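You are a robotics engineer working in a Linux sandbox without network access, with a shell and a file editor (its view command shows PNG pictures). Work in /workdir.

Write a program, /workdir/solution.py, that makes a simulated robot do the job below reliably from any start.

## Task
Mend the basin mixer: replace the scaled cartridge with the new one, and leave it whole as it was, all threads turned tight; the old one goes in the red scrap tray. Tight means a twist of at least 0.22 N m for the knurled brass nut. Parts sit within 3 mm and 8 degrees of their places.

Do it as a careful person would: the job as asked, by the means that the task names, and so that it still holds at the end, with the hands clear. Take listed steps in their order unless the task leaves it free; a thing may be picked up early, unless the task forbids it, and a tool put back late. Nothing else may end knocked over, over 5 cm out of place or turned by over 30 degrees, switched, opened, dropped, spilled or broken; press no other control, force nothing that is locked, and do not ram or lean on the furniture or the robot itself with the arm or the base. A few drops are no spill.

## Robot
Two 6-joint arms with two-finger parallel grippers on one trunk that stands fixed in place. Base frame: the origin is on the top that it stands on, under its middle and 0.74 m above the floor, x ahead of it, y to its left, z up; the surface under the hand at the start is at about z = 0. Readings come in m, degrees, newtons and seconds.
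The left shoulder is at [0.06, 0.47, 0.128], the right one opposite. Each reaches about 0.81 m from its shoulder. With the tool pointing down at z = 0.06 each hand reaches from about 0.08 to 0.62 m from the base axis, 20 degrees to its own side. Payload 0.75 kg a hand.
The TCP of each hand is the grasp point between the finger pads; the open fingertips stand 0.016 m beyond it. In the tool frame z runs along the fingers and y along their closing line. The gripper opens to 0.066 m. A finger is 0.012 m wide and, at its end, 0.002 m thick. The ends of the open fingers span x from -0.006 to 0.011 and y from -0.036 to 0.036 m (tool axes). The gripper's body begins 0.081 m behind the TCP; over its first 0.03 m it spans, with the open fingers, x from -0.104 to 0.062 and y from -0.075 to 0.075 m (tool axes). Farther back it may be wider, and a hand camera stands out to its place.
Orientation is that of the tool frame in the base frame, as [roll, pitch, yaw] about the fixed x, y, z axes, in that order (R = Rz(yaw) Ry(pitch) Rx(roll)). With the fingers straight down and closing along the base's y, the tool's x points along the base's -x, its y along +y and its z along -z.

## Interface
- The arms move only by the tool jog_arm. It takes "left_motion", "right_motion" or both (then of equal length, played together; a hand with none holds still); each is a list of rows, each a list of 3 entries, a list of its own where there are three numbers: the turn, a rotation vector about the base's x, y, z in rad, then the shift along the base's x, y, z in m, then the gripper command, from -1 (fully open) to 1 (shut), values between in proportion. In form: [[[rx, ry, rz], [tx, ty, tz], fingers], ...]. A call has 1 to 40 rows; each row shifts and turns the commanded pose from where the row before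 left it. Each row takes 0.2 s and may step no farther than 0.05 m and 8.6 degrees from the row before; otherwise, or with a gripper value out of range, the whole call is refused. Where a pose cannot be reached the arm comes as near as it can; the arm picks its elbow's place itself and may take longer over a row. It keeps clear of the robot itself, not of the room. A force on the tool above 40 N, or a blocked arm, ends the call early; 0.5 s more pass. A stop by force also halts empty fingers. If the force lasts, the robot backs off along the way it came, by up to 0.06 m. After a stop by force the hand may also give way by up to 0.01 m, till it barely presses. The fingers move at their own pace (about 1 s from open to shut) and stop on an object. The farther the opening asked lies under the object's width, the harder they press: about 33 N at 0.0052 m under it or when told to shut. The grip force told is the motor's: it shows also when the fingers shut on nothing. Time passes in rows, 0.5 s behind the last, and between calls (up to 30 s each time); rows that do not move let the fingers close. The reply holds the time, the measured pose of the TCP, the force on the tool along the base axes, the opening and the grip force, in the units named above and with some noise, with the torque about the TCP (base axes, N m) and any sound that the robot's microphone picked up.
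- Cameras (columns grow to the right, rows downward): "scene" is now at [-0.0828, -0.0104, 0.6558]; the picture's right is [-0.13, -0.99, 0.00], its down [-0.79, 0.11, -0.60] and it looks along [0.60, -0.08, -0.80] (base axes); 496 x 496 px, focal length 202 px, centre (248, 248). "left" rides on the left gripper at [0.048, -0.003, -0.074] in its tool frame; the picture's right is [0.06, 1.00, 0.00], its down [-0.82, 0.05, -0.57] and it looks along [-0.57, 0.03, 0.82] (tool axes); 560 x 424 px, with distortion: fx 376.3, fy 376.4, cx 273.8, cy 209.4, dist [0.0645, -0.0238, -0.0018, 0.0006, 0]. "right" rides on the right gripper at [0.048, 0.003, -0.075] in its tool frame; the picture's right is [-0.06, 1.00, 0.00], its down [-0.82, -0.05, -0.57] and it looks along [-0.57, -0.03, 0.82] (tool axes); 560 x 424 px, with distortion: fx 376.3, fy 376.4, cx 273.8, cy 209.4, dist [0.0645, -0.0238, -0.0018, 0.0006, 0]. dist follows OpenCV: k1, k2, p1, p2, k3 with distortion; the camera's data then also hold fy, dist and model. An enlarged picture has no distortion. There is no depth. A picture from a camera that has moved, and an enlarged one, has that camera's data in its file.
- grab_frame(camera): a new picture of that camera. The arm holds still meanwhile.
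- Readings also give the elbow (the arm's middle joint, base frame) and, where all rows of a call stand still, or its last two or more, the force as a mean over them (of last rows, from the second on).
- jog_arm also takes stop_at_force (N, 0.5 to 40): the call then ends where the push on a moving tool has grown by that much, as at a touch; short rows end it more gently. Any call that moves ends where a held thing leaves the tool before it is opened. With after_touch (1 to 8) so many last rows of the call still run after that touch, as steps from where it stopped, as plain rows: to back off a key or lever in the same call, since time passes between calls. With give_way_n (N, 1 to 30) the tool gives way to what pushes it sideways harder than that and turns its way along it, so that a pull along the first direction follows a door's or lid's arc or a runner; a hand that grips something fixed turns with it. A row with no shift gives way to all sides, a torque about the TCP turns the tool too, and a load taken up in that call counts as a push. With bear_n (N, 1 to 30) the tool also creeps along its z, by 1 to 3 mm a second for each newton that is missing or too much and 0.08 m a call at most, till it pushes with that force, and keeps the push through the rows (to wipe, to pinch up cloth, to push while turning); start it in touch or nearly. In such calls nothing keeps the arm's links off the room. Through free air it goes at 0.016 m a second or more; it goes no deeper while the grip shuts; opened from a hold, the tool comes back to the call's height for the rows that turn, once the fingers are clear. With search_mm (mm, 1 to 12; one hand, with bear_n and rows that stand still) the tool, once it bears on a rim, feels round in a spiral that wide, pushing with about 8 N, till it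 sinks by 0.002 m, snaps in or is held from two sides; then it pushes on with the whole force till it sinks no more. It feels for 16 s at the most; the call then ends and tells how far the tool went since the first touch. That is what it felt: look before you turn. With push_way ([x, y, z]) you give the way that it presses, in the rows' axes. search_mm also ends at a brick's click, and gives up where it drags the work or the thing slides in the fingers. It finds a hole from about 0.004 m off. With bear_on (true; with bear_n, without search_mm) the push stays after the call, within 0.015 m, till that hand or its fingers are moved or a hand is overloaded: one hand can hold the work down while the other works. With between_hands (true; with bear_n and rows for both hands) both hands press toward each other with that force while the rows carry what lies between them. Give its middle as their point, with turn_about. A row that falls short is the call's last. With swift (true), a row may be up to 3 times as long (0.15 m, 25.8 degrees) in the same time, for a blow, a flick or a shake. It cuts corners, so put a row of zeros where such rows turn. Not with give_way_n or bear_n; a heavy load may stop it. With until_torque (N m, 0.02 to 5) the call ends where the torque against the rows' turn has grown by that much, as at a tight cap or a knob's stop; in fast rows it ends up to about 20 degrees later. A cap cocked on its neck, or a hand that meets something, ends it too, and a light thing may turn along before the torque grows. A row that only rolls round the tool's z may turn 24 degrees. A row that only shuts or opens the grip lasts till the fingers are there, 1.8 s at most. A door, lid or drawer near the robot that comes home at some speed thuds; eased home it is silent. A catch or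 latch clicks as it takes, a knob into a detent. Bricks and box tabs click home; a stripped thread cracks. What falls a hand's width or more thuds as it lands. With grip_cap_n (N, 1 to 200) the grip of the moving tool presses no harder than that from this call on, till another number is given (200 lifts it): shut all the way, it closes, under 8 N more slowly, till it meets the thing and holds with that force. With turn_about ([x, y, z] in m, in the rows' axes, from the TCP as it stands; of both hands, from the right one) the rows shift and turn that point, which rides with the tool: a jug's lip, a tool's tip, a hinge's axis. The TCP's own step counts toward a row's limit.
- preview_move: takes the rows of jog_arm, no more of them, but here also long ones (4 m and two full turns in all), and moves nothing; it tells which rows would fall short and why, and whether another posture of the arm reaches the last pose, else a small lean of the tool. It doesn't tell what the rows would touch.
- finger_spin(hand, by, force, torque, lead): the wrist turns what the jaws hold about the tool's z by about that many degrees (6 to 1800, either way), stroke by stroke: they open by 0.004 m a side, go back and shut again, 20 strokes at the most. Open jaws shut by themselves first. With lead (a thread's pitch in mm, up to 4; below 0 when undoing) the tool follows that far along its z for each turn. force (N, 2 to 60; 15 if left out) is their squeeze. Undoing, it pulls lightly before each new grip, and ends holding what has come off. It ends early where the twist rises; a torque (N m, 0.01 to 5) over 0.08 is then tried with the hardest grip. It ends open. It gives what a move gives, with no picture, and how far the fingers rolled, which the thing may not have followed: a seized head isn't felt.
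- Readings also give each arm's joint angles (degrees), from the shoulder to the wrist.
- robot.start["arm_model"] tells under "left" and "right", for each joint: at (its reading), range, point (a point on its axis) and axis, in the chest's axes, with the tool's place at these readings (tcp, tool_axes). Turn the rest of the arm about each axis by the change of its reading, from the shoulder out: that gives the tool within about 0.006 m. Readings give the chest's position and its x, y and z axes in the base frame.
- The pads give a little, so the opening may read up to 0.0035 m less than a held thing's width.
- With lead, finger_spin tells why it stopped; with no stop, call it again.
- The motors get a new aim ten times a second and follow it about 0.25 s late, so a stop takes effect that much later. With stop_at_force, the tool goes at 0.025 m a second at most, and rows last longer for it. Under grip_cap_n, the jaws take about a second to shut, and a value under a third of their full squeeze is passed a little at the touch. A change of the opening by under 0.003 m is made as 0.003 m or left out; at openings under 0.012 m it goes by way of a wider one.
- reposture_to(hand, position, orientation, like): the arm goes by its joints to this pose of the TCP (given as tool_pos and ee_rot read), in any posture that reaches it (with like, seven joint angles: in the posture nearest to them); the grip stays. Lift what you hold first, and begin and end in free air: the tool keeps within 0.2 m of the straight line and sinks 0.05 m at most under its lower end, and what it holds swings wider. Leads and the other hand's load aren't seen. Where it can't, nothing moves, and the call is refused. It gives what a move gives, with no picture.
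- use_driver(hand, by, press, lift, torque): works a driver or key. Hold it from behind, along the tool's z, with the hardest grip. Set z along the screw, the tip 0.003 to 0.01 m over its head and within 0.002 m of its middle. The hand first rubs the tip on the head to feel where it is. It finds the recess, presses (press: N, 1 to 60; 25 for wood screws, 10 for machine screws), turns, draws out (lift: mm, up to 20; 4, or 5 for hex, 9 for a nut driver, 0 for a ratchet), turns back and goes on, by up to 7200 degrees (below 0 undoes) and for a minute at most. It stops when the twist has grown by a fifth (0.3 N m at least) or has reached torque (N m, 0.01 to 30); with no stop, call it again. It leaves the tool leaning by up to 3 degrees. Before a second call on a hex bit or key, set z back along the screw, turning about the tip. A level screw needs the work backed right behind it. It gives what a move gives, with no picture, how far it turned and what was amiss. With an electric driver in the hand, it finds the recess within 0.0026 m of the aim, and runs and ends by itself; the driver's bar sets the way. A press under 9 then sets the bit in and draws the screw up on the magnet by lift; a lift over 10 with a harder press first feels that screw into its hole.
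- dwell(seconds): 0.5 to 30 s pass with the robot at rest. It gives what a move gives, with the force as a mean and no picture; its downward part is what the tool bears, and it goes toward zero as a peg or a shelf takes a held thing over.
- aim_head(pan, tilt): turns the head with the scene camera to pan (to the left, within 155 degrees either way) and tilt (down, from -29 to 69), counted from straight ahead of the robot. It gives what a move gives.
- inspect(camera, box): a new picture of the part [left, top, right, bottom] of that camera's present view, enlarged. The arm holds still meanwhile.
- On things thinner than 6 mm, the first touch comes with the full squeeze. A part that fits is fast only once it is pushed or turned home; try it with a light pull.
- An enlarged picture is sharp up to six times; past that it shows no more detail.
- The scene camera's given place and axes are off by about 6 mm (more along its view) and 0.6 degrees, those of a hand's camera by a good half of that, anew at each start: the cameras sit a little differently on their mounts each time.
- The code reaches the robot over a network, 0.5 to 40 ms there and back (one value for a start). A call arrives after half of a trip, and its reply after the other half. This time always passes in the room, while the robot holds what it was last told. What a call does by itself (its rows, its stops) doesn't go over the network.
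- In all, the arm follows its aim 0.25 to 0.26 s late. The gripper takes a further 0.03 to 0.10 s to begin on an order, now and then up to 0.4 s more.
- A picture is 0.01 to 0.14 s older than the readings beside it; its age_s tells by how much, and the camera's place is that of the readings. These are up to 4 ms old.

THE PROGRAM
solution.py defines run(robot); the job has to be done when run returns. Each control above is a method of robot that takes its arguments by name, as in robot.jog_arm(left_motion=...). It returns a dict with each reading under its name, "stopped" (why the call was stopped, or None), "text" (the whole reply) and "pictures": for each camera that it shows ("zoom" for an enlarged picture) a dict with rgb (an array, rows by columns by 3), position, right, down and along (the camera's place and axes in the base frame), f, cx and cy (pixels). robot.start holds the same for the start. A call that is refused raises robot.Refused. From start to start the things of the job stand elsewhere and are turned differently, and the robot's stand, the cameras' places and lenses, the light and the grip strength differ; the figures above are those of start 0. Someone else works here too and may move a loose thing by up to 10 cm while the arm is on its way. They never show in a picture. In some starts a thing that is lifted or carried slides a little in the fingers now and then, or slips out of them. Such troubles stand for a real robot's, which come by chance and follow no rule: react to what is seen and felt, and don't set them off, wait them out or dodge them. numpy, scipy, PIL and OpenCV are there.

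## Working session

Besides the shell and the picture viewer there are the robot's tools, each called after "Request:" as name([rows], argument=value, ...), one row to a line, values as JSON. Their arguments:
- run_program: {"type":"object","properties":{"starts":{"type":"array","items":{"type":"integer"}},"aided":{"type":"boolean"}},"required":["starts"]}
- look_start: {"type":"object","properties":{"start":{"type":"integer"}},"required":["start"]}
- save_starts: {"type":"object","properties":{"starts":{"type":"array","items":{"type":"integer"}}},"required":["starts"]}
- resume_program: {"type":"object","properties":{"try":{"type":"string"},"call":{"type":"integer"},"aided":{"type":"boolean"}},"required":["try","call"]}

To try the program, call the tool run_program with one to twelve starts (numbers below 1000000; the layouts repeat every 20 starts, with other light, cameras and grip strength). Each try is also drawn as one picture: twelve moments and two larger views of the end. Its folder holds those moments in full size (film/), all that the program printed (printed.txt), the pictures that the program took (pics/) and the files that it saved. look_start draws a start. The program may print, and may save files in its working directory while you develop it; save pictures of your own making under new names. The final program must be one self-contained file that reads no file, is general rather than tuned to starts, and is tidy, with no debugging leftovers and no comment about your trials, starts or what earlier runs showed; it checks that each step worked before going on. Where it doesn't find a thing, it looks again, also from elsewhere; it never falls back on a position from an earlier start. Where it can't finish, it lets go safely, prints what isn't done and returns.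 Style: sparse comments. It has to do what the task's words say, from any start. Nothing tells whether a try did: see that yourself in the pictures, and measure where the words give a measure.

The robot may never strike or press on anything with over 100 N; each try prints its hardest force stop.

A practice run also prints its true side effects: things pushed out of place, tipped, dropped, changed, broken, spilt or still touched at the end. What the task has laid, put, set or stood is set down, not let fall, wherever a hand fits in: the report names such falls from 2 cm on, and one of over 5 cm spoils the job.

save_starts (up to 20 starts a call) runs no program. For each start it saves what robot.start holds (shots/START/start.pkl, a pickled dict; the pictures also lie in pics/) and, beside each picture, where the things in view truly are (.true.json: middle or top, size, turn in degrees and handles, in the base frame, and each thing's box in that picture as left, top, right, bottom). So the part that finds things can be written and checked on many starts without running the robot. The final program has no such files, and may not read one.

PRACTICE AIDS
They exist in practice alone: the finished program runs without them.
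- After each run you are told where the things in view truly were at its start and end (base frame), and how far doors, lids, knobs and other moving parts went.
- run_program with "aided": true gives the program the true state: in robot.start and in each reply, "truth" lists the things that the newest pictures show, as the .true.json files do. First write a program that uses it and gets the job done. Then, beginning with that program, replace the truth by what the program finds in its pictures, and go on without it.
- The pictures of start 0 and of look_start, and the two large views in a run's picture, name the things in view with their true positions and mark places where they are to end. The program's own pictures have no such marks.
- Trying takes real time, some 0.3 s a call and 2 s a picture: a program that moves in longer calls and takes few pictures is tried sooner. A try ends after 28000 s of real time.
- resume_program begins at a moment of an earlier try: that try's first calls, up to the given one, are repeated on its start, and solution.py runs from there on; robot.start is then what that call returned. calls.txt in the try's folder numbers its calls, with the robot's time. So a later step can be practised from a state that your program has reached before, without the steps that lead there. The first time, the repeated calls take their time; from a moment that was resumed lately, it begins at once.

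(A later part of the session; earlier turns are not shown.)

```bash
cd /workdir && cat src/d_arm.py src/e_scene.py
```

```text
# ---------------------------------------------------------------- robot

OPEN, SHUT = -1.0, 1.0
FULL_WIDTH = 66 * MM
JOINT_LOW = np.array([-170, -85, 13, -110, 12, -168]) * DEG
JOINT_HIGH = np.array([170, 80, 160, 110, 124, 168]) * DEG
DROOP = np.array([0, 0.5, 0.3, 0, 0, 0]) * DEG


class Rig:
    """The robot's controls, its newest readings and the head camera."""

    def __init__(self, robot):
        self.robot, self.state = robot, robot.start
        self.lenses = dict(robot.start["pictures"])
        self.greys = {}
        self.head = None
        self.snapped = False

    def call(self, control, **arguments):
        reply = getattr(self.robot, control)(**arguments)
        if "clock" in reply and "left_tool_pos" in reply:
            self.state = reply
        self.snapped |= "snap" in str(reply.get("heard"))
        return reply

    def aim_head(self, pan, tilt):
        self.call("aim_head", pan=pan, tilt=tilt)
        self.lenses["scene"] = self.call("grab_frame", camera="scene")["pictures"]["scene"]
        self.head = camera_pose(self.lenses["scene"])
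        view = View(self.lenses["scene"], self.head)
        self.greys["scene"] = view.grey
        return view

    def zoom(self, camera, pose, point=None, span=None):
        """A picture about span wide around the point, or the camera's whole view."""
        lens = self.lenses[camera]
        size = np.array(lens["rgb"].shape[1::-1])
        middle = half = size / 2
        if point is not None:
            local = apply(inv(pose), point)
            half = size * np.clip(lens["f"] * span / local[2] / size[1], 1 / 6, 1) / 2
            middle = np.clip((lens["cx"], lens["cy"]) + lens["f"] * local[:2] / local[2], half, size - half)
        box = [int(round(v)) for v in (*(middle - half), *(middle + half))]
        view = View(self.call("inspect", camera=camera, box=box)["pictures"]["zoom"], pose, self.greys.get(camera))
        self.greys[camera] = view.grey
        return view

    def look(self, point=None, span=None):
        return self.zoom("scene", self.head, point, span)


def camera_pose(picture):
    u, _, vt = np.linalg.svd(np.c_[picture["right"], picture["down"], picture["along"]])
    return frame(picture["position"], u @ vt)


class Arm:
    """One arm; its poses are true ones, the readings corrected by a fitted error model."""

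    def __init__(self, rig, side):
        self.rig, self.side = rig, side
        model = rig.robot.start["arm_model"][side]
        points = np.array(model["point"] + [model["tcp"]])
        self.shoulder = points[1] + Z * rig.state["chest position"][2]
        self.links = norm(np.diff(points[[1, 3, 5, 7]], axis=0), axis=1)
        self.errors = np.zeros(13)
        self.mount = inv(self.reading) @ camera_pose(rig.lenses[side])
        self.grip = OPEN
        self.order, self.order_known = self.hanging(), True

    def hanging(self):
        """The pose that the motors were told, if the arm hangs free."""
        return self.chain(self.joints(self.reading) - DROOP)[0]

    def read(self, name):
        return np.array(self.rig.state[f"{self.side}_{name}"])

    @property
    def reading(self):
        return frame(self.read("tool_pos"), Rotation.from_euler("xyz", self.read("ee_rot") * DEG).as_matrix())

    @property
    def pose(self):
        return self.corrected(self.reading, self.errors)

    @property
    def width(self):
        return float(self.read("gripper_width"))

    @property
    def force(self):
        return self.read("wrist_force")

    @property
    def twist(self):
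        return float(self.read("wrist_torque")[2])

    def joints(self, pose):
        """The joint angles for a pose, or for a stack of poses."""
        upper, fore, hand = self.links
        wrist = pose[..., :3, 3] - pose[..., :3, 2] * hand - self.shoulder
        bend = np.arccos(np.clip(((wrist ** 2).sum(-1) - upper ** 2 - fore ** 2) / (2 * upper * fore), -1, 1))
        lift = np.arccos(unit(wrist)[..., 2]) - np.arctan2(fore * np.sin(bend), upper + fore * np.cos(bend))
        forearm = Rotation.from_euler("ZY", np.stack([heading(wrist), lift + bend], -1))
        rest = forearm.inv().as_matrix() @ pose[..., :3, :3]
        return np.stack([heading(wrist), lift, bend, heading(rest[..., 2]), lean_of(rest),
                         np.arctan2(rest[..., 2, 1], -rest[..., 2, 0])], -1)

    def chain(self, joints):
        """The tool's pose, and each joint's place and axis."""
        turn, place, places, axes = np.eye(3), self.shoulder, [], []
        lengths = (0, self.links[0], 0, self.links[1], 0, self.links[2])
        for axis, angle, length in zip((Z, Y, Y, Z, Y, Z), joints, lengths):
            places.append(place)
            axes.append(turn @ axis)
            turn = turn @ rot(axis * angle)
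            place = place + turn[:, 2] * length
        return frame(place, turn), np.array(places), np.array(axes)

    def joint_errors(self, joints, errors):
        """Each joint's offset, and its sag under the weight beyond it."""
        tool, places, axes = self.chain(joints)
        loads = ((2, 7.0, places[2]), (4, 9.0, places[4]), (6, 4.0, tool[:3, 3]))
        torques = [sum(weight * np.cross(Z, at - places[j]) @ axes[j] for last, weight, at in loads if j < last)
                   for j in range(1, 5)]
        return errors[:6] + np.r_[0, errors[6:10] * torques, 0]

    def corrected(self, reading, errors):
        joints = self.joints(reading)
        return shifted(self.chain(joints + self.joint_errors(joints, errors))[0], errors[10:])

    def motor_joints(self, pose):
        joints = self.joints(shifted(pose, -self.errors[10:]))
        return joints - self.joint_errors(joints - self.errors[:6], self.errors)

    def reaches(self, pose, margin=0.0):
        joints = wrap(self.joints(shifted(pose, -self.errors[10:])) - self.errors[:6] * (1, 1, 0, 1, 1, 1))
        return ((joints > JOINT_LOW + margin) & (joints < JOINT_HIGH - margin)).all(-1)

    def leaned(self, pose):
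        """The pose, leaned away from the shoulder as far as it takes to reach its place."""
        axis = unit(np.cross(pose[:3, 3] - self.shoulder, Z))
        for lean in np.arange(0, 70) * DEG:
            option = turned(pose, axis * lean, pose[:3, 3])
            joints = self.joints(shifted(option, -self.errors[10:]))
            if joints[2] > JOINT_LOW[2] and joints[4] - self.errors[4] < JOINT_HIGH[4]:
                break
        return option

    def send(self, steps):
        rows = [[[float(v) for v in turn], [float(v) for v in shift], self.grip] for turn, shift in steps]
        for first in range(0, len(rows), 40):
            reply = self.rig.call("jog_arm", **{f"{self.side}_motion": rows[first:first + 40]})
            if reply["stopped"]:
                self.order, self.order_known = self.hanging(), False
                return False
        for turn, shift in steps:
            self.order = frame(self.order[:3, 3] + shift, rot(turn) @ self.order[:3, :3])
        return True

    def nudge(self, shift=np.zeros(3), turn=np.zeros(3), rows=1):
        return self.send([(turn / rows, shift / rows)] * rows)

    def set_grip(self, grip):
        self.grip = float(np.clip(grip, OPEN, SHUT))
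        return self.nudge(rows=2)

    def path(self, waypoints, stride=0.03):
        """Poses along straight legs, eased at both ends, the wrist turning within its range."""
        poses = [waypoints[0]]
        for a, b in zip(waypoints, waypoints[1:]):
            start, end = self.joints(self.leaned(a)), self.joints(self.leaned(b))
            start[5], end[5] = wrap(np.array([start[5], end[5]]) - self.errors[5]) + self.errors[5]
            shift = b[:3, 3] - a[:3, 3]
            angle = abs(end - start)[[0, 3, 5]].sum() + norm(b[:3, 2] - a[:3, 2]) * 1.2
            count = int(np.ceil(np.pi / 2 * max(norm(shift) / stride, angle / (7.5 * DEG), 0.1)))
            for share in (1 - np.cos(np.linspace(0, np.pi, count + 1)[1:])) / 2:
                tool = self.chain(start + share * (end - start))[0]
                aim = unit(a[:3, 2] + share * (b[:3, 2] - a[:3, 2]))
                turn = rot(swing(tool[:3, 2], aim)) @ tool[:3, :3]
                poses.append(self.leaned(frame(a[:3, 3] + share * shift, turn)))
        return poses[1:]

    def follow(self, poses):
        aims = [self.order] + [self.chain(self.motor_joints(pose) - DROOP)[0] for pose in poses]
        steps = []
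        for a, b in zip(aims, aims[1:]):
            turn, shift = rotvec(b @ inv(a)), b[:3, 3] - a[:3, 3]
            count = int(max(norm(turn) / (8.3 * DEG), norm(shift) / 0.045)) + 1
            steps += [(turn / count, shift / count)] * count
        arrived = self.send(steps)
        if arrived and not self.order_known:
            self.order, self.order_known = self.hanging(), True
        return arrived

    def steer(self, local, miss, step=np.zeros(3)):
        """Make a step while the wrist, which sticks least, swings a point of the hand sideways by miss."""
        hand = self.pose[:3, 2] * self.links[2]
        lever = hand + self.pose[:3, :3] @ local
        turn = np.cross(lever, miss) / (lever @ lever)
        return self.nudge(step + np.cross(turn, hand), turn, 1 + int(max(norm(step), norm(miss)) / (4.5 * MM)))

    def roll(self, angle, advance=0.0, stride=16 * DEG):
        return self.nudge(-Z * advance, self.order[:3, 2] * angle, int(abs(angle) / stride) + 1)

    def look(self, point=None, span=None):
        self.nudge()
        view = self.rig.zoom(self.side, self.pose @ self.mount, point, span)
        mask_fingers(view, self.pose, self.width)
        return view

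    def fit_errors(self, sightings, tips, nominal):
        """Fit the error model to true camera poses and to the fingertips' place in the camera."""
        spread = np.r_[np.array([1.5, 1.5, 1.5, 3, 3, 5, 0.15, 0.25, 1, 1]) * DEG, np.array([10, 10, 1]) * MM,
                       np.full(3, 5 * MM), np.full(3, 0.4 * DEG)]

        def residuals(x):
            values = x * spread
            mount = nominal @ frame(values[13:16], rot(values[16:]))
            parts = [x]
            for reading, camera in sightings:
                miss = inv(camera) @ self.corrected(reading, values[:13]) @ mount
                parts += [(apply(miss, Z * 0.15) - Z * 0.15) / (np.array([0.15, 0.15, 0.4]) * MM),
                          cv2.Rodrigues(miss[:3, :3])[0].ravel() / (0.08 * DEG)]
            if tips:
                parts.append((apply(mount, np.median(tips, 0)) - TIP) / (0.15 * MM))
            return np.concatenate(parts)

        x = solve(residuals, solve(residuals, np.zeros(19), 1e3), 2.0)
        values = x * spread
        self.errors, self.mount = values[:13], nominal @ frame(values[13:16], rot(values[16:]))
        return np.median(abs(residuals(x)))



# ---------------------------------------------------------------- scene

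SEEN, SURE = 0.6, 0.8
BODY_TOP = 124 * MM
COLLAR = 21 * MM, 134 * MM
TRAY = np.array([65, 50, 28]) * MM
TRAY_FLOOR = 4 * MM
LEAFLET = np.array([140, 210, 265]) * MM


def rectangle(half_x, half_y, height):
    corners = np.array([[1, 1, 1], [-1, 1, 1], [-1, -1, 1], [1, -1, 1]]) * (half_x, half_y, height)
    return np.concatenate([np.linspace(a, b, 14)[1:-1] for a, b in zip(corners, np.roll(corners, 1, 0))])


def fit_shape(view, image, inside, outside, start):
    """The pose on the table at which the image is high at the inside points and low at the outside ones."""
    points = np.r_[inside, outside]
    weights = np.r_[np.ones(len(inside)), -np.ones(len(outside))] / len(inside)
    scale = view.scale_at(start)

    def poses_of(samples):
        return frames(flat(start + 0.03 * samples), Z * samples * 2)

    def score(samples, blur):
        smooth = cv2.GaussianBlur(image.astype(np.float32), (0, 0), np.clip(blur * scale, 0.3, 20))
        return sample(smooth, view.project(apply(poses_of(samples), points))) @ weights

    best = evolve(score, 3, np.geomspace(12 * MM, 3 * MM, 10))[None]
    return poses_of(best)[0], score(best, 0)[0]


def find_leaflet(view):
    """The pose of the middle of the leaning leaflet's foot, x toward its back."""
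    face = np.array([LEAFLET * (1, 0, 1), LEAFLET * Y, Z])
    inside, outside = ((rectangle(0.5 + rim, 1 + rim, 0) + X / 2) @ face for rim in (-0.025, 0.025))
    near = norm(view.on_level(view.grid, 0), axis=-1) < 1.4
    for least in (1.25, 1.35, 1.17):
        for blob in blobs(ndimage.binary_opening(near & (view.light > least)), (0.2 * view.f) ** 2):
            pose, match = fit_shape(view, hull_mask(blob, view.size), inside, outside, view.on_level(blob.mean(0), 0.22))
            if match > 0.55:
                return pose
    return None


def find_tray(view):
    red = hue(view.rgb, "red") & view.clear
    patches = blobs(red, 300)
    if not patches:
        return None
    inside = np.concatenate([rectangle(*(TRAY[:2] - 3 * MM), height) for height in (TRAY_FLOOR, TRAY[2])])
    image = red - 1.0 * (hue(view.rgb, "grey") & view.clear)
    pose, match = fit_shape(view, image, inside, inside[:0], view.on_level(patches[0].mean(0), TRAY[2] / 2))
    return pose if match > 0.35 else None


def find_mixer(view, near):
    """The mixer's pose, y along its spout; the view's pose is corrected to agree with it."""
    marks = DOTS + Z * LEVER_SEAT
    dots = find_dots(view, flat(near) + marks.mean(0), 0.05)
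    if dots is None:
        return None
    red, blue = view.on_level(dots, marks[0, 2])
    camera = view.pose
    view.pose = inv(frame(flat(red + blue) / 2, rot(Z * heading(red - blue)))) @ camera
    if not sight_mixer(view):
        return None
    seen = camera @ inv(view.pose)
    mixer = frame(flat(apply(seen, Z * 0.1)), rot(Z * heading(seen[:, 0])))
    view.pose = mixer @ view.pose
    return mixer


class Scene:
    """Where the things are, and how much room they leave."""

    def __init__(self, rig):
        self.rig = rig
        self.parts = make_parts()
        self.mixer = self.tray = self.leaflet = self.first_view = None
        self.shoulders = []

    def overview(self):
        view = self.rig.look(self.rig.head[:3, 3] + self.rig.head[:3, 2], 1.7)
        if self.leaflet is not None:
            face = (rectangle(0.5, 1, 0) + X / 2) @ [LEAFLET * (1, 0, 1), LEAFLET * Y, Z]
            view.clear &= ~view.covers(self.leaflet, face)
        return view

    def survey(self):
        for pan, tilt in ((0, 60), (20, 55), (-20, 55), (55, 55), (-55, 55)):
            self.rig.aim_head(pan, tilt)
            view = self.overview()
            blocks = [(view.on_level(blob.mean(0), 0.01), len(blob)) for blob in blobs(hue(view.rgb, "warm"), 150)]
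            for near, area in sorted(blocks, key=lambda block: norm(block[0] - X * 0.3)):
                if 0.005 < area / view.scale_at(near) ** 2 < 0.02:
                    close = self.rig.look(near + Z * 0.07, 0.26)
                    self.mixer = find_mixer(close, near)
                    if self.mixer is not None:
                        self.rig.head = view.pose = close.pose
                        self.first_view, self.leaflet, self.tray = view, find_leaflet(view), find_tray(view)
                        return
        raise Failed("the mixer was not found")

    def seat(self, part):
        return shifted(self.mixer, Z * part.seat)

    def on_mixer(self, pose):
        return norm((pose - self.mixer)[:2, 3]) < 0.03 and pose[2, 3] > 0.09

    def in_tray(self, point, margin=0.0):
        return self.tray is not None and (abs(apply(inv(self.tray), point))[:2] < TRAY[:2] - margin).all()

    def gap(self, points, but=None):
        """Distance from the table and everything on it."""
        local = apply(inv(self.mixer), points)
        gaps = [points[..., 2], box_gap(local, -BLOCK, BLOCK * (1, 1, 2)), tap_gap(local, BODY_TOP),
                drum_gap(local, *COLLAR), segment_gap(points, (0, 0, 0), (-0.05, 0, 0.7)) - 0.04]
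        gaps += [norm(points - flat(shoulder), axis=-1) - 0.12 for shoulder in self.shoulders]
        gaps += [part.gap(apply(inv(part.pose), points)) for part in self.parts
                 if part.pose is not None and part is not but]
        if self.tray is not None:
            local = apply(inv(self.tray), points)
            wall = abs(box_gap(local[..., :2], -TRAY[:2], TRAY[:2]) + 2 * MM)
            gaps += [box_gap(np.stack([wall, local[..., 2]], -1), -1, (3 * MM, TRAY[2])),
                     box_gap(local, -TRAY, (*TRAY[:2], TRAY_FLOOR))]
        if self.leaflet is not None:
            local = apply(inv(self.leaflet), points)
            gaps.append(np.maximum(box_gap(local, -LEAFLET * (0.1, 1, 1), LEAFLET * (1.4, 1, 1)),
                                   local @ unit(np.cross(LEAFLET, Y)) - 5 * MM))
        return np.min(gaps, 0)

    def free_spots(self, part):
        """Places on the bare table with room for the part."""
        room = 0.055 if part.round else 0.08
        spots = np.array(list(product(np.arange(0.1, 0.6, 0.03), np.arange(-0.51, 0.52, 0.03), [0])))
        around = spots[:, None] + np.r_[ring(0, room, 12)[0], ring(0, room / 2, 6)[0]]
        view = self.first_view
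        table = hue(sample(view.rgb, view.project(around)), "grey").all(1)
        free = [(self.gap(around + Z * height, part) > 0.015).all(1) for height in (0.02, 0.07)]
        return spots[table & free[0] & free[1]]

    def identify(self, view, part, guesses, spread, tilt):
        """The best fit near any of the guessed poses, and its quality."""
        fits = [(None, 0.0)]
        for guess in guesses:
            spin = Z * (0 if part.round and abs(guess[2, 2]) > 0.9 else min(spread[0] / 0.05, 20 * DEG))
            pose, quality = track(view, part, guess, np.diag(spread), (X * tilt, Y * tilt, spin), self.gap)
            if self.plausible(view, part, pose):
                fits.append((pose, quality))
                if quality > 0.9:
                    break
        return max(fits, key=lambda fit: fit[1])

    def plausible(self, view, part, pose):
        """Whether a fit has the part's colour and is not that of another part."""
        patch = view.rgb[view.covers(pose, part.hull) & view.clear]
        if part.colour and hue(patch, part.colour).sum() < max(0.15 * len(patch), hue(patch, "blue").sum(), 1):
            return False
        others = [other.middle for other in self.parts if other is not part and other.pose is not None]
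        return self.on_mixer(pose) or all(norm(apply(pose, part.centre) - middle) > 0.022 for middle in others)

    def search(self, view, part, place, tilt):
        """The best fit of the part, lying anyhow about this place."""
        if self.on_mixer(frame(place)):
            guesses = [frame(flat(place) + Z * (part.seat + rise), turn) for rise in (0.004, 0.016, 0.03)
                       for turn in part.attitudes() if turn[2, 2] > 0.9]
            return self.identify(view, part, guesses, (5 * MM, 5 * MM, 6 * MM), tilt)
        guesses = [part.resting(turn, place) for turn in part.attitudes()]
        return self.identify(view, part, guesses, (0.012, 0.012, tilt * 0.02), tilt)

    def grounds(self, view, pixel):
        """The places on the table, tray or block where a thing seen at this pixel may rest."""
        low, high = (view.on_level(pixel, level + 0.02) - Z * 0.02 for level in (0, 2 * BLOCK[2]))
        places = [low + Z * TRAY_FLOOR * self.in_tray(low)]
        return places + [high] * int(box_gap(apply(inv(self.mixer), flat(high)), -BLOCK, BLOCK) < 0.01)

    def suspects(self):
        """Places where the head camera sees something that it does not know of."""
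        view, first = self.overview(), self.first_view
        self.tray = find_tray(view)
        known = grown(hue(first.rgb, "red"), 3) & hue(view.rgb, "grey")
        if self.tray is not None:
            known &= ~view.covers(self.tray, rectangle(*TRAY))
        odd = (abs(view.rgb - first.rgb).max(2) > 0.2) & ~known & ~grown(hue(view.rgb, "red"), 1)
        odd |= hue(view.rgb, "blue") & view.clear
        for part in self.parts:
            if part.pose is not None:
                odd &= ~grown(view.covers(part.pose, part.hull), 3)
        places = [place for blob in blobs(ndimage.binary_closing(odd, None, 2), 15)[:12]
                  for place in self.grounds(view, blob.mean(0))]
        return [place for place in places if min(norm(place - shoulder) for shoulder in self.shoulders) < 0.8]

    def hidden_places(self):
        """Places that the mixer or the tray hides from the head camera."""
        view = self.first_view
        hiding = apply(self.mixer, [(0, 0, 0.09), (0, 0, 0.13), (0, 0, 0.17), (0, 0.06, 0.09), (0, 0.11, 0.09)])
        places = [place for pixel in view.project(hiding) for place in self.grounds(view, pixel)]
        return places + [apply(self.tray, (x, 0, TRAY_FLOOR)) for x in (-0.025, 0.025) if self.tray is not None]
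```

```bash
cd /workdir && cat src/f_hand.py
```

```text
# ---------------------------------------------------------------- handling

CLEARANCE = 20 * MM
STIFFNESS = 1300
PITCH = 1.5 * MM
STROKE = 300 * DEG
THREAD = 1100 * DEG
INVERTED = 115 * DEG
UNFEASIBLE = 1e3


def hand_shape(width):
    """Points on the fingers and the gripper's body, each with the room that it needs."""
    rows = [(3 + across * (5 + 0.25 * back), side * (width / MM / 2 + outer * (2 + 0.35 * back)), 16 - back, 1 + 0.08 * back)
            for back, across, side, outer in product((0, 7, 15, 27, 42, 60, 80), (-1, 1), (-1, 1), (0, 1))]
    rows += [(x, y, -81, 5) for x, y in product(np.linspace(-104, 62, 6), np.linspace(-75, 75, 5))]
    rows += [(x, y, -115, 8) for x, y in product((-104, -20, 75), (-75, 0, 75))]
    rows += [(0, 0, -150, 60), (0, 0, -200, 50)]
    rows = np.array(rows) * MM
    return rows[:, :3], rows[:, 3]


class Hand(Arm):
    """An arm that finds its way among the things and handles the parts."""

    def __init__(self, scene, side):
        super().__init__(scene.rig, side)
        self.scene = scene
        self.load = self.hold = self.held_width = None
        self.free_force = np.zeros(3)
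        self.home = frame(flat(self.shoulder) + (0.22, 0, 0.3), hand_turn(0))
        scene.shoulders.append(self.shoulder)

    def spare(self, poses, width, but=None):
        """For each pose, the room to spare around each point of the hand, forearm and load."""
        points, needs = hand_shape(width)
        if self.load:
            points, needs = np.r_[points, apply(self.hold, self.load.hull)], np.r_[needs, np.zeros(len(self.load.hull))]
        joints = self.joints(poses)
        elbows = self.shoulder + Rotation.from_euler("ZY", joints[:, :2]).apply(Z * self.links[0])
        forearm = np.linspace(elbows, apply(poses, [-Z * self.links[2]])[:, 0], 7, axis=1)
        points = np.concatenate([apply(poses, points), forearm], 1)
        return self.scene.gap(points, but or self.load) - np.r_[needs, np.full(7, 0.04)]

    def grasp_costs(self, part, pose):
        """How awkward each of the part's grasps is with the part at this pose."""
        hands = (pose @ part.grasps).reshape(-1, 4, 4)
        costs = np.full(len(hands), np.inf)
        tilts = np.pi - lean_of(hands)
        fitted = self.scene.on_mixer(pose) and lean_of(pose) < 5 * DEG
        usable = np.flatnonzero(tilts < (12 if fitted else 58) * DEG)
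        slants = abs(hands[:, 2, 1]) * part.round
        usable = usable[slants[usable] < 0.45]
        backed_off = hands @ frame(-Z * 0.04)
        for poses in (hands, backed_off, shifted(hands, Z * 0.03)):
            usable = usable[self.reaches(poses, (0 if poses is backed_off else 3) * DEG)[usable]]
        if len(usable):
            width = min(2 * part.radius + 0.011, FULL_WIDTH)
            spare = np.minimum(*(self.spare(poses[usable], width, part) for poses in (hands, backed_off)))
            joints = self.joints(hands[usable]) / DEG
            costs[usable] = ((tilts[usable] / ((4 if fitted else 15) * DEG)) ** 2 + (slants[usable] / 0.15) ** 2
                             + (joints[:, 3] / 50) ** 2 + (joints[:, 5] / 120) ** 4
                             + np.maximum(3 - joints[:, 2] / 12, 0) ** 2
                             + np.where(spare < 0, np.inf, np.maximum(0.5 - spare / 0.025, 0) ** 2).sum(1))
        return costs.reshape(-1, len(PITCHES))

    def plan(self, part, start, goals):
        """The best way to take the part to one of the goals, as cost, grasp and goal.

        A part that is upside down cannot be turned all the way: its goal is to stand on its rim.
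        """
        taking = self.grasp_costs(part, start)[:, None] + part.spin_costs[..., None]
        best = (UNFEASIBLE, None, None)
        for goal in goals if np.isfinite(taking).any() else ():
            placing = self.grasp_costs(part, goal)
            for short in (-17, 17) if lean_of(start) > INVERTED > lean_of(goal) else (0,):
                costs = taking + np.roll(placing, short, 1)
                first, last, pitch = np.unravel_index(costs.argmin(), costs.shape)
                if costs.min() < best[0]:
                    grasp, end = part.grasps[first, pitch], goal @ frame(turn=rot(Z * part.spun[first, last]))
                    if short:
                        turn = rot(-grasp[:3, 1] * short * (PITCHES[0] - PITCHES[1]))
                        rim = part.hull[np.argmin(part.hull @ turn[2])]
                        end = end @ frame(flat(rim) - turn @ rim, turn)
                    best = costs.min(), grasp, end
        return best

    def route(self, start, goal):
        """The shortest way of straight legs that keeps clear of the things, and the room that it lacks."""
        ends = np.array([start, self.leaned(goal)])
        width = self.width if self.load else FULL_WIDTH
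        places, rooms = ends[:, :3, 3], self.spare(ends, width).min(1)
        legs = {}

        def leg(a, b):
            key = a.tobytes(), b.tobytes()
            if key not in legs:
                poses = np.array(self.path([a, b]))
                away = norm(poses[:, None, :3, 3] - places, axis=-1)
                lack = np.minimum((rooms + 0.3 * away).min(1), CLEARANCE) - self.spare(poses, width).min(1)
                legs[key] = poses, max(lack.max() - 2 * MM, 0) + (not self.reaches(poses, -5 * DEG).all())
            return legs[key]

        toward = unit(flat(places[1] - places[0]) + X * 1e-6) * 0.07
        sidesteps = [0 * toward] + [rot(Z * angle * DEG) @ toward for angle in range(0, 360, 60)]
        options = []
        for level, out, back in product(np.arange(places[:, 2].min(), max(places[:, 2].max(), 0.3) + 0.04, 0.025),
                                        sidesteps, sidesteps):
            corners = places[[0, 0, 0, 1, 1, 1]] + [0 * out, out, out, back, back, 0 * back]
            corners[2:4, 2] = np.maximum(corners[2:4, 2], level)
            lengths = norm(np.diff(corners, axis=0), axis=1)
            options.append((lengths.sum() + 0.02 * (lengths > 0).sum(), corners))
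        best, way, least = np.inf, None, np.inf
        for length, corners in sorted(options, key=lambda option: option[0]):
            stations = [frame(corner, ends[i // 3, :3, :3]) for i, corner in enumerate(corners)]
            pairs = [(a, b) for a, b in zip(stations, stations[1:]) if (a != b).any()]
            lack = 0
            for pair in pairs:
                if length + 30 * lack < best:
                    lack = max(lack, leg(*pair)[1])
            if length + 30 * lack < best:
                best, way, least = length + 30 * lack, pairs, lack
        return [pose for pair in way for pose in leg(*pair)[0]], least

    def send(self, steps):
        arrived = super().send(steps)
        if self.load and (self.width < self.held_width - 4 * MM or "left the tool" in str(self.rig.state["stopped"])):
            self.load.pose, self.load = self.pose @ self.hold, None
            raise Retry("it slipped out of the fingers")
        if not arrived:
            raise Retry("the arm was stopped")
        return True

    def travel(self, goal):
        poses, lack = self.route(self.pose, goal)
        if lack > 5 * MM:
            (out, first), (back, second) = self.route(self.pose, self.home), self.route(self.home, goal)
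            if max(first, second) < lack - 3 * MM:
                poses, lack = out + back, max(first, second)
        if lack > CLEARANCE:
            raise Retry("there is no free way")
        self.follow(poses)

    def park(self):
        if norm((self.pose - self.home)[:3]) > 0.2 or norm((self.pose - self.home)[:3, 3]) > 0.05:
            self.travel(self.home)

    def open_to(self, width):
        self.set_grip(1 - 2 * width / FULL_WIDTH)

    def calibrate(self, stations):
        """Look at the whole mixer from several sides, and fit the arm's errors to what is seen."""
        mixer, nominal, sightings, tips = self.scene.mixer, self.mount, [], []
        for yaw, back, height, tilt in stations:
            yaw = heading(mixer[:3, 3] - self.shoulder) + yaw * DEG
            pose = self.leaned(frame(mixer[:3, 3] + rot(Z * yaw) @ (-back, 0, height), hand_turn(yaw, tilt * DEG)))
            if not self.reaches(pose) or self.spare(pose[None], FULL_WIDTH).min() < CLEARANCE:
                continue
            with suppress(Retry):
                self.travel(pose)
            view = self.look(apply(self.pose, Z * 0.025), 0.09)
            view.pose = inv(mixer) @ view.pose
            if sight_mixer(view):
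                sightings.append((self.reading, mixer @ view.pose))
            view.pose = nominal
            if sight_fingers(view, self.width):
                tips.append(apply(inv(view.pose), TIP))
            self.fit_errors(sightings, tips, nominal)
        return len(sightings) >= 3

    def settle(self, goal, local, way=-Z):
        """Correct the whole pose, then bring a point of the hand onto the line of the way."""
        goal, target = self.leaned(goal), apply(goal, local)
        shift, turn = (goal - self.pose)[:3, 3], rotvec(goal @ inv(self.pose))
        self.nudge(shift, turn, 2 + int(max(norm(shift) / 0.01, norm(turn) / (5 * DEG))))
        self.centre(local, target, way)

    def centre(self, local, target, way=-Z):
        for _ in range(6):
            miss = target - apply(self.pose, local)
            miss -= way * (miss @ way)
            if norm(miss) < 0.6 * MM:
                return
            self.steer(local, miss)

    def advance(self, local, target, way, step, limit, until=bool):
        """Step along the way to the target, unless resisted by limit newtons; gives the distance left."""
        for _ in range(60):
            miss = target - apply(self.pose, local)
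            left, resistance = miss @ way, (self.free_force - self.force) @ way
            if left < 0.7 * MM or resistance > limit or until():
                break
            miss -= way * left
            if resistance < 6:
                gain = 0.7 * (norm(miss) > 0.4 * MM)
            else:
                gain = 0.4 * (norm(miss) > 1.2 * MM and way[2] > 0)
            length = min(left - 1 * MM, step / (1 + gain * norm(miss) / MM), (limit + 3 - resistance) / STIFFNESS)
            self.steer(local, gain * miss, way * max(length, 1.2 * MM))
        return left

    def relax(self, way):
        """Go back until the hand no longer pushes along the way."""
        for _ in range(8):
            resistance = (self.free_force - self.force) @ way
            if resistance < 2:
                return
            self.nudge(-way * max(resistance / STIFFNESS * 0.9, 2 * MM), rows=2)

    def examine(self, part):
        """Measure a part that should be near its known pose."""
        view = self.look(apply(part.pose, Z * part.height / 2), 0.1)
        pose, quality = self.scene.identify(view, part, [part.pose], (4 * MM, 4 * MM, 2 * MM), 1 * DEG)
        if quality < SURE:
            wider = self.scene.identify(view, part, [part.pose], (10 * MM, 10 * MM, 5 * MM), 8 * DEG)
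            pose, quality = max((pose, quality), wider, key=lambda fit: fit[1])
        if quality < SEEN:
            raise Retry("it is not where it was")
        part.pose = pose

    def feel(self):
        """Measure how the load sits in the fingers."""
        view = self.look(apply(self.pose @ self.hold, Z * self.load.height / 2), 0.09)
        x, y, z = self.pose[:3, :3].T
        shifts = np.array([x * 2, y * 0.4, z * 3]) * MM
        turns = np.array([x * 0.7, y * 3, z * (0 if self.load.round else 4)]) * DEG
        needed = SEEN
        for spread in (1, 3):
            pose, quality = track(view, self.load, self.pose @ self.hold, shifts * spread ** 0.5, turns * spread,
                                  self.scene.gap, apply(self.pose, PAD))
            if quality > needed:
                self.hold, needed = inv(self.pose) @ pose, quality
            if quality > SURE:
                break

    def sees_tray(self, spot):
        view = self.look()
        area = view.covers(frame(spot), np.r_[ring(0, 0.028)[0], ring(Z * 0.022, 0.028)[0]]) & view.clear
        patch = view.rgb[area & ~grown(view.covers(self.pose @ self.hold, self.load.hull), 5)]
        return hue(patch, "red").sum() > max(10 * hue(patch, "grey").sum(), 0.3 * len(patch))

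    def reach_for(self, part, grasp):
        """Bring the open fingers around the part."""
        self.grip = float(max(1 - 2 * (np.ptp(part.span(grasp)) + 0.016) / FULL_WIDTH, OPEN))
        stand_off = frame(-Z * min(TIP[2] - apply(inv(grasp), part.hull)[:, 2].min() + 6 * MM, 0.045))
        planned = part.pose @ grasp
        self.travel(planned @ stand_off @ frame(-Z * 0.012))
        self.examine(part)
        goal = part.pose @ grasp
        if norm((goal - planned)[:3, 3]) > 0.015 or norm(rotvec(goal @ inv(planned))) > 12 * DEG:
            raise Retry("it has moved")
        way = goal[:3, 2]
        self.settle(goal @ stand_off, PAD, way)
        self.free_force = self.force
        if self.advance(PAD, apply(goal, PAD), way, 6 * MM, 9) > 3 * MM:
            raise Retry("the fingers met something")

    def close_on(self, part):
        self.set_grip(SHUT)
        span = part.span(inv(part.pose) @ self.pose)
        if not -4 * MM < self.width - np.ptp(span) < 2 * MM:
            raise Retry("the fingers missed it")
        self.hold = shifted(inv(self.pose) @ part.pose, -Y * span.mean())
        self.load, self.held_width = part, self.width

    def clear_height(self):
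        """How high the load's underside must be to pass over what is on the mixer."""
        tops = [apply(part.pose, part.hull)[:, 2].max() for part in self.scene.parts
                if part is not self.load and part.pose is not None and self.scene.on_mixer(part.pose)]
        return max(tops + [COLLAR[1]]) + 0.012

    def lift(self, limit=32):
        """Raise the load until it is free; tells whether it came."""
        local, start = self.hold[:3, 3], self.pose @ self.hold
        rise = max(self.clear_height() - start[2, 3], 0.012) if self.scene.on_mixer(start) else 0.012
        return self.advance(local, start[:3, 3] + Z * rise, Z, 8 * MM, limit) < 6 * MM

    def release(self):
        """Let go of the load where it is, back off, and look how it rests."""
        part, self.load = self.load, None
        self.relax(-Z)
        part.pose = self.pose @ self.hold
        if 8 * DEG < lean_of(part.pose) < 50 * DEG:
            rim = min(apply(part.pose, part.hull), key=lambda point: point[2])
            level = turned(part.pose, swing(part.pose[:3, 2], Z), rim)
            part.pose = shifted(level, Z * (rim[2] - level[2, 3]))
        self.open_to(self.width + 0.016)
        self.back_off(min(TIP[2] - apply(self.hold, part.hull)[:, 2].min() + 0.015, 0.05))
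        self.examine(part)

    def back_off(self, distance):
        self.nudge(-self.pose[:3, 2] * distance, rows=int(distance / 0.008) + 1)

    def set_down(self, goal):
        self.feel()
        local = apply(self.hold, self.load.centre * Z)
        target = apply(goal, self.load.centre * Z)
        self.settle(shifted(goal, Z * 0.01) @ inv(self.hold), local)
        self.free_force = self.force
        if self.advance(local, target + Z * 4 * MM, -Z, 4 * MM, 10) > 8 * MM:
            raise Retry("something is in the way")
        self.advance(local, target - Z * 8 * MM, -Z, 2.5 * MM, 4.5)

    def tip_over(self):
        """Roll the load over the rim that it stands on, so that it pivots upright in the fingers."""
        held = self.pose @ self.hold
        rim = min(apply(held, self.load.hull), key=lambda point: point[2])
        turns = [turned(np.eye(4), swing(held[:3, 2], Z) * share, rim) for share in np.linspace(0, 1, 25)]
        turns = [turn for turn in turns if apply(turn @ held, self.load.hull)[:, 2].min() > rim[2] - 1.5 * MM]
        arc = np.array([apply(turn @ self.pose, PAD) for turn in turns])
        self.send([(0 * Z, step) for step in (-Z * 3 * MM, *np.diff(arc, axis=0))])
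        self.hold = inv(self.pose) @ shifted(turns[-1] @ held, flat(apply(self.pose, PAD) - arc[-1]))

    def insert(self, seat):
        """Lower the load onto the mixer until it engages, feeling around where it lands on a rim."""
        part = self.load
        start, hover = (shifted(seat, Z * (part.catch + extra)) for extra in (14 * MM, 6 * MM))
        height = max(self.clear_height() - 4 * MM, start[2, 3])
        for offset in [0 * X, 0 * X, *ring(0, 2 * MM, 5)[0]]:
            self.feel()
            self.settle(shifted(seat, offset + Z * (height - part.seat)) @ inv(self.hold), self.hold[:3, 3])
            self.free_force = self.force
            self.advance(self.hold[:3, 3], hover[:3, 3] + offset, -Z, 7 * MM, 8)
            if height > start[2, 3]:
                self.feel()
            self.free_force = np.minimum(self.force, self.free_force + 4)
            if self.advance(self.hold[:3, 3], seat[:3, 3] + offset - Z * 4 * MM, -Z, 3 * MM, 6) > part.catch:
                self.feel()
            if (self.pose @ self.hold - seat)[2, 3] < part.catch - 3 * MM:
                return
            height = start[2, 3]
            self.advance(self.hold[:3, 3], start[:3, 3] + Z * 6 * MM, Z, 8 * MM, 30)
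        raise Retry("it would not go on")

    def push_home(self, local, limit):
        """Push straight down until a snap is heard or the force has reached the limit."""
        self.rig.snapped = False
        self.advance(local, apply(self.pose, local) - Z * (3.5 * MM if self.load else 0.03), -Z, 3 * MM, limit,
                     lambda: self.rig.snapped)
        return self.rig.snapped

    def press(self, part):
        """Push a part home with the shut fingertips."""
        self.set_grip(SHUT)
        top = apply(part.pose, Z * part.height)
        above = frame(top + Z * 0.012, self.pose[:3, :3]) @ frame(-TIP)
        self.travel(shifted(above, Z * 0.012))
        self.settle(above, TIP)
        self.free_force = self.force
        self.advance(TIP, top, -Z, 4 * MM, 6)
        self.push_home(TIP, 29)
        self.relax(-Z)
        self.back_off(0.025)
        self.set_grip(OPEN)
        part.pose = self.scene.seat(part)
        self.examine(part)

    def regrip(self, nut, sense):
        """Take the nut on its thread anew, with a whole stroke ahead in this sense."""
        self.load = None
        self.open_to(2 * nut.radius + 0.011)
        self.roll(-sense * STROKE / 2 - self.joints(self.reading)[5], stride=23 * DEG)
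        target = self.scene.seat(nut)[:3, 3] + Z * 11 * MM
        way = Z * np.sign(target - apply(self.pose, PAD))
        if (target - apply(self.pose, PAD)) @ way > 1.5 * MM:
            self.advance(PAD * Z, target, way, 3 * MM, 9)
        self.centre(PAD * Z, target)
        self.close_on(nut)

    def unscrew(self, nut):
        """Undo the nut as far as it was wound on, and on until it lifts off."""
        for _ in range(10):
            if nut.wound == 0:
                if self.lift(12):
                    return
                self.relax(Z)
            self.regrip(nut, -1)
            rise = PITCH * min(STROKE, nut.wound) / (2 * np.pi)
            self.roll(-STROKE, -rise)
            nut.pose = turned(shifted(nut.pose, Z * rise), Z * STROKE, nut.middle)
            nut.wound = max(nut.wound - STROKE, 0)
            self.hold = inv(self.pose) @ nut.pose
        raise Retry("it does not come off")

    def tighten(self, nut):
        """Screw the nut down, in smaller turns toward the end; gives the twist that it took."""
        most, idle = 0.0, []
        for _ in range(8):
            self.regrip(nut, 1)
            self.load = None
            bearing = 0.0
            while self.joints(self.order)[5] < STROKE / 2 - DEG and most < 0.42 and bearing < 30 * DEG:
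                twist = self.twist - np.median(idle or self.twist)
                most = max(most, twist)
                step = (2.5 if twist > 0.12 else 60 if nut.wound < THREAD - 130 * DEG else 6) * DEG
                step = min(step, STROKE / 2 - self.joints(self.order)[5])
                bearing = bearing + step if twist > 0.12 else 0.0
                if most < 0.42:
                    nut.wound = min(nut.wound + step, THREAD)
                    self.roll(step, PITCH * step / (2 * np.pi))
                    idle += [self.twist] * (not bearing)
            if most >= 0.42 or bearing >= 30 * DEG:
                break
        self.roll(self.joints(self.reading)[5] - self.joints(self.order)[5])
        self.open_to(2 * nut.radius + 0.014)
        self.back_off(0.03)
        self.roll(-self.joints(self.reading)[5], stride=23 * DEG)
        nut.pose = self.scene.seat(nut)
        self.examine(nut)
        return most

    def let_go(self):
        """Get the hand empty and clear, setting down whatever it holds."""
        if self.load:
            self.free_force = self.force
            self.advance(PAD, flat(apply(self.pose, PAD)), -Z, 5 * MM, 8)
            self.load.pose, self.load = self.pose @ self.hold, None
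        self.relax(-Z)
        self.set_grip(OPEN)
        if self.spare(self.pose[None], FULL_WIDTH).min() < CLEARANCE:
            self.back_off(0.035)
```

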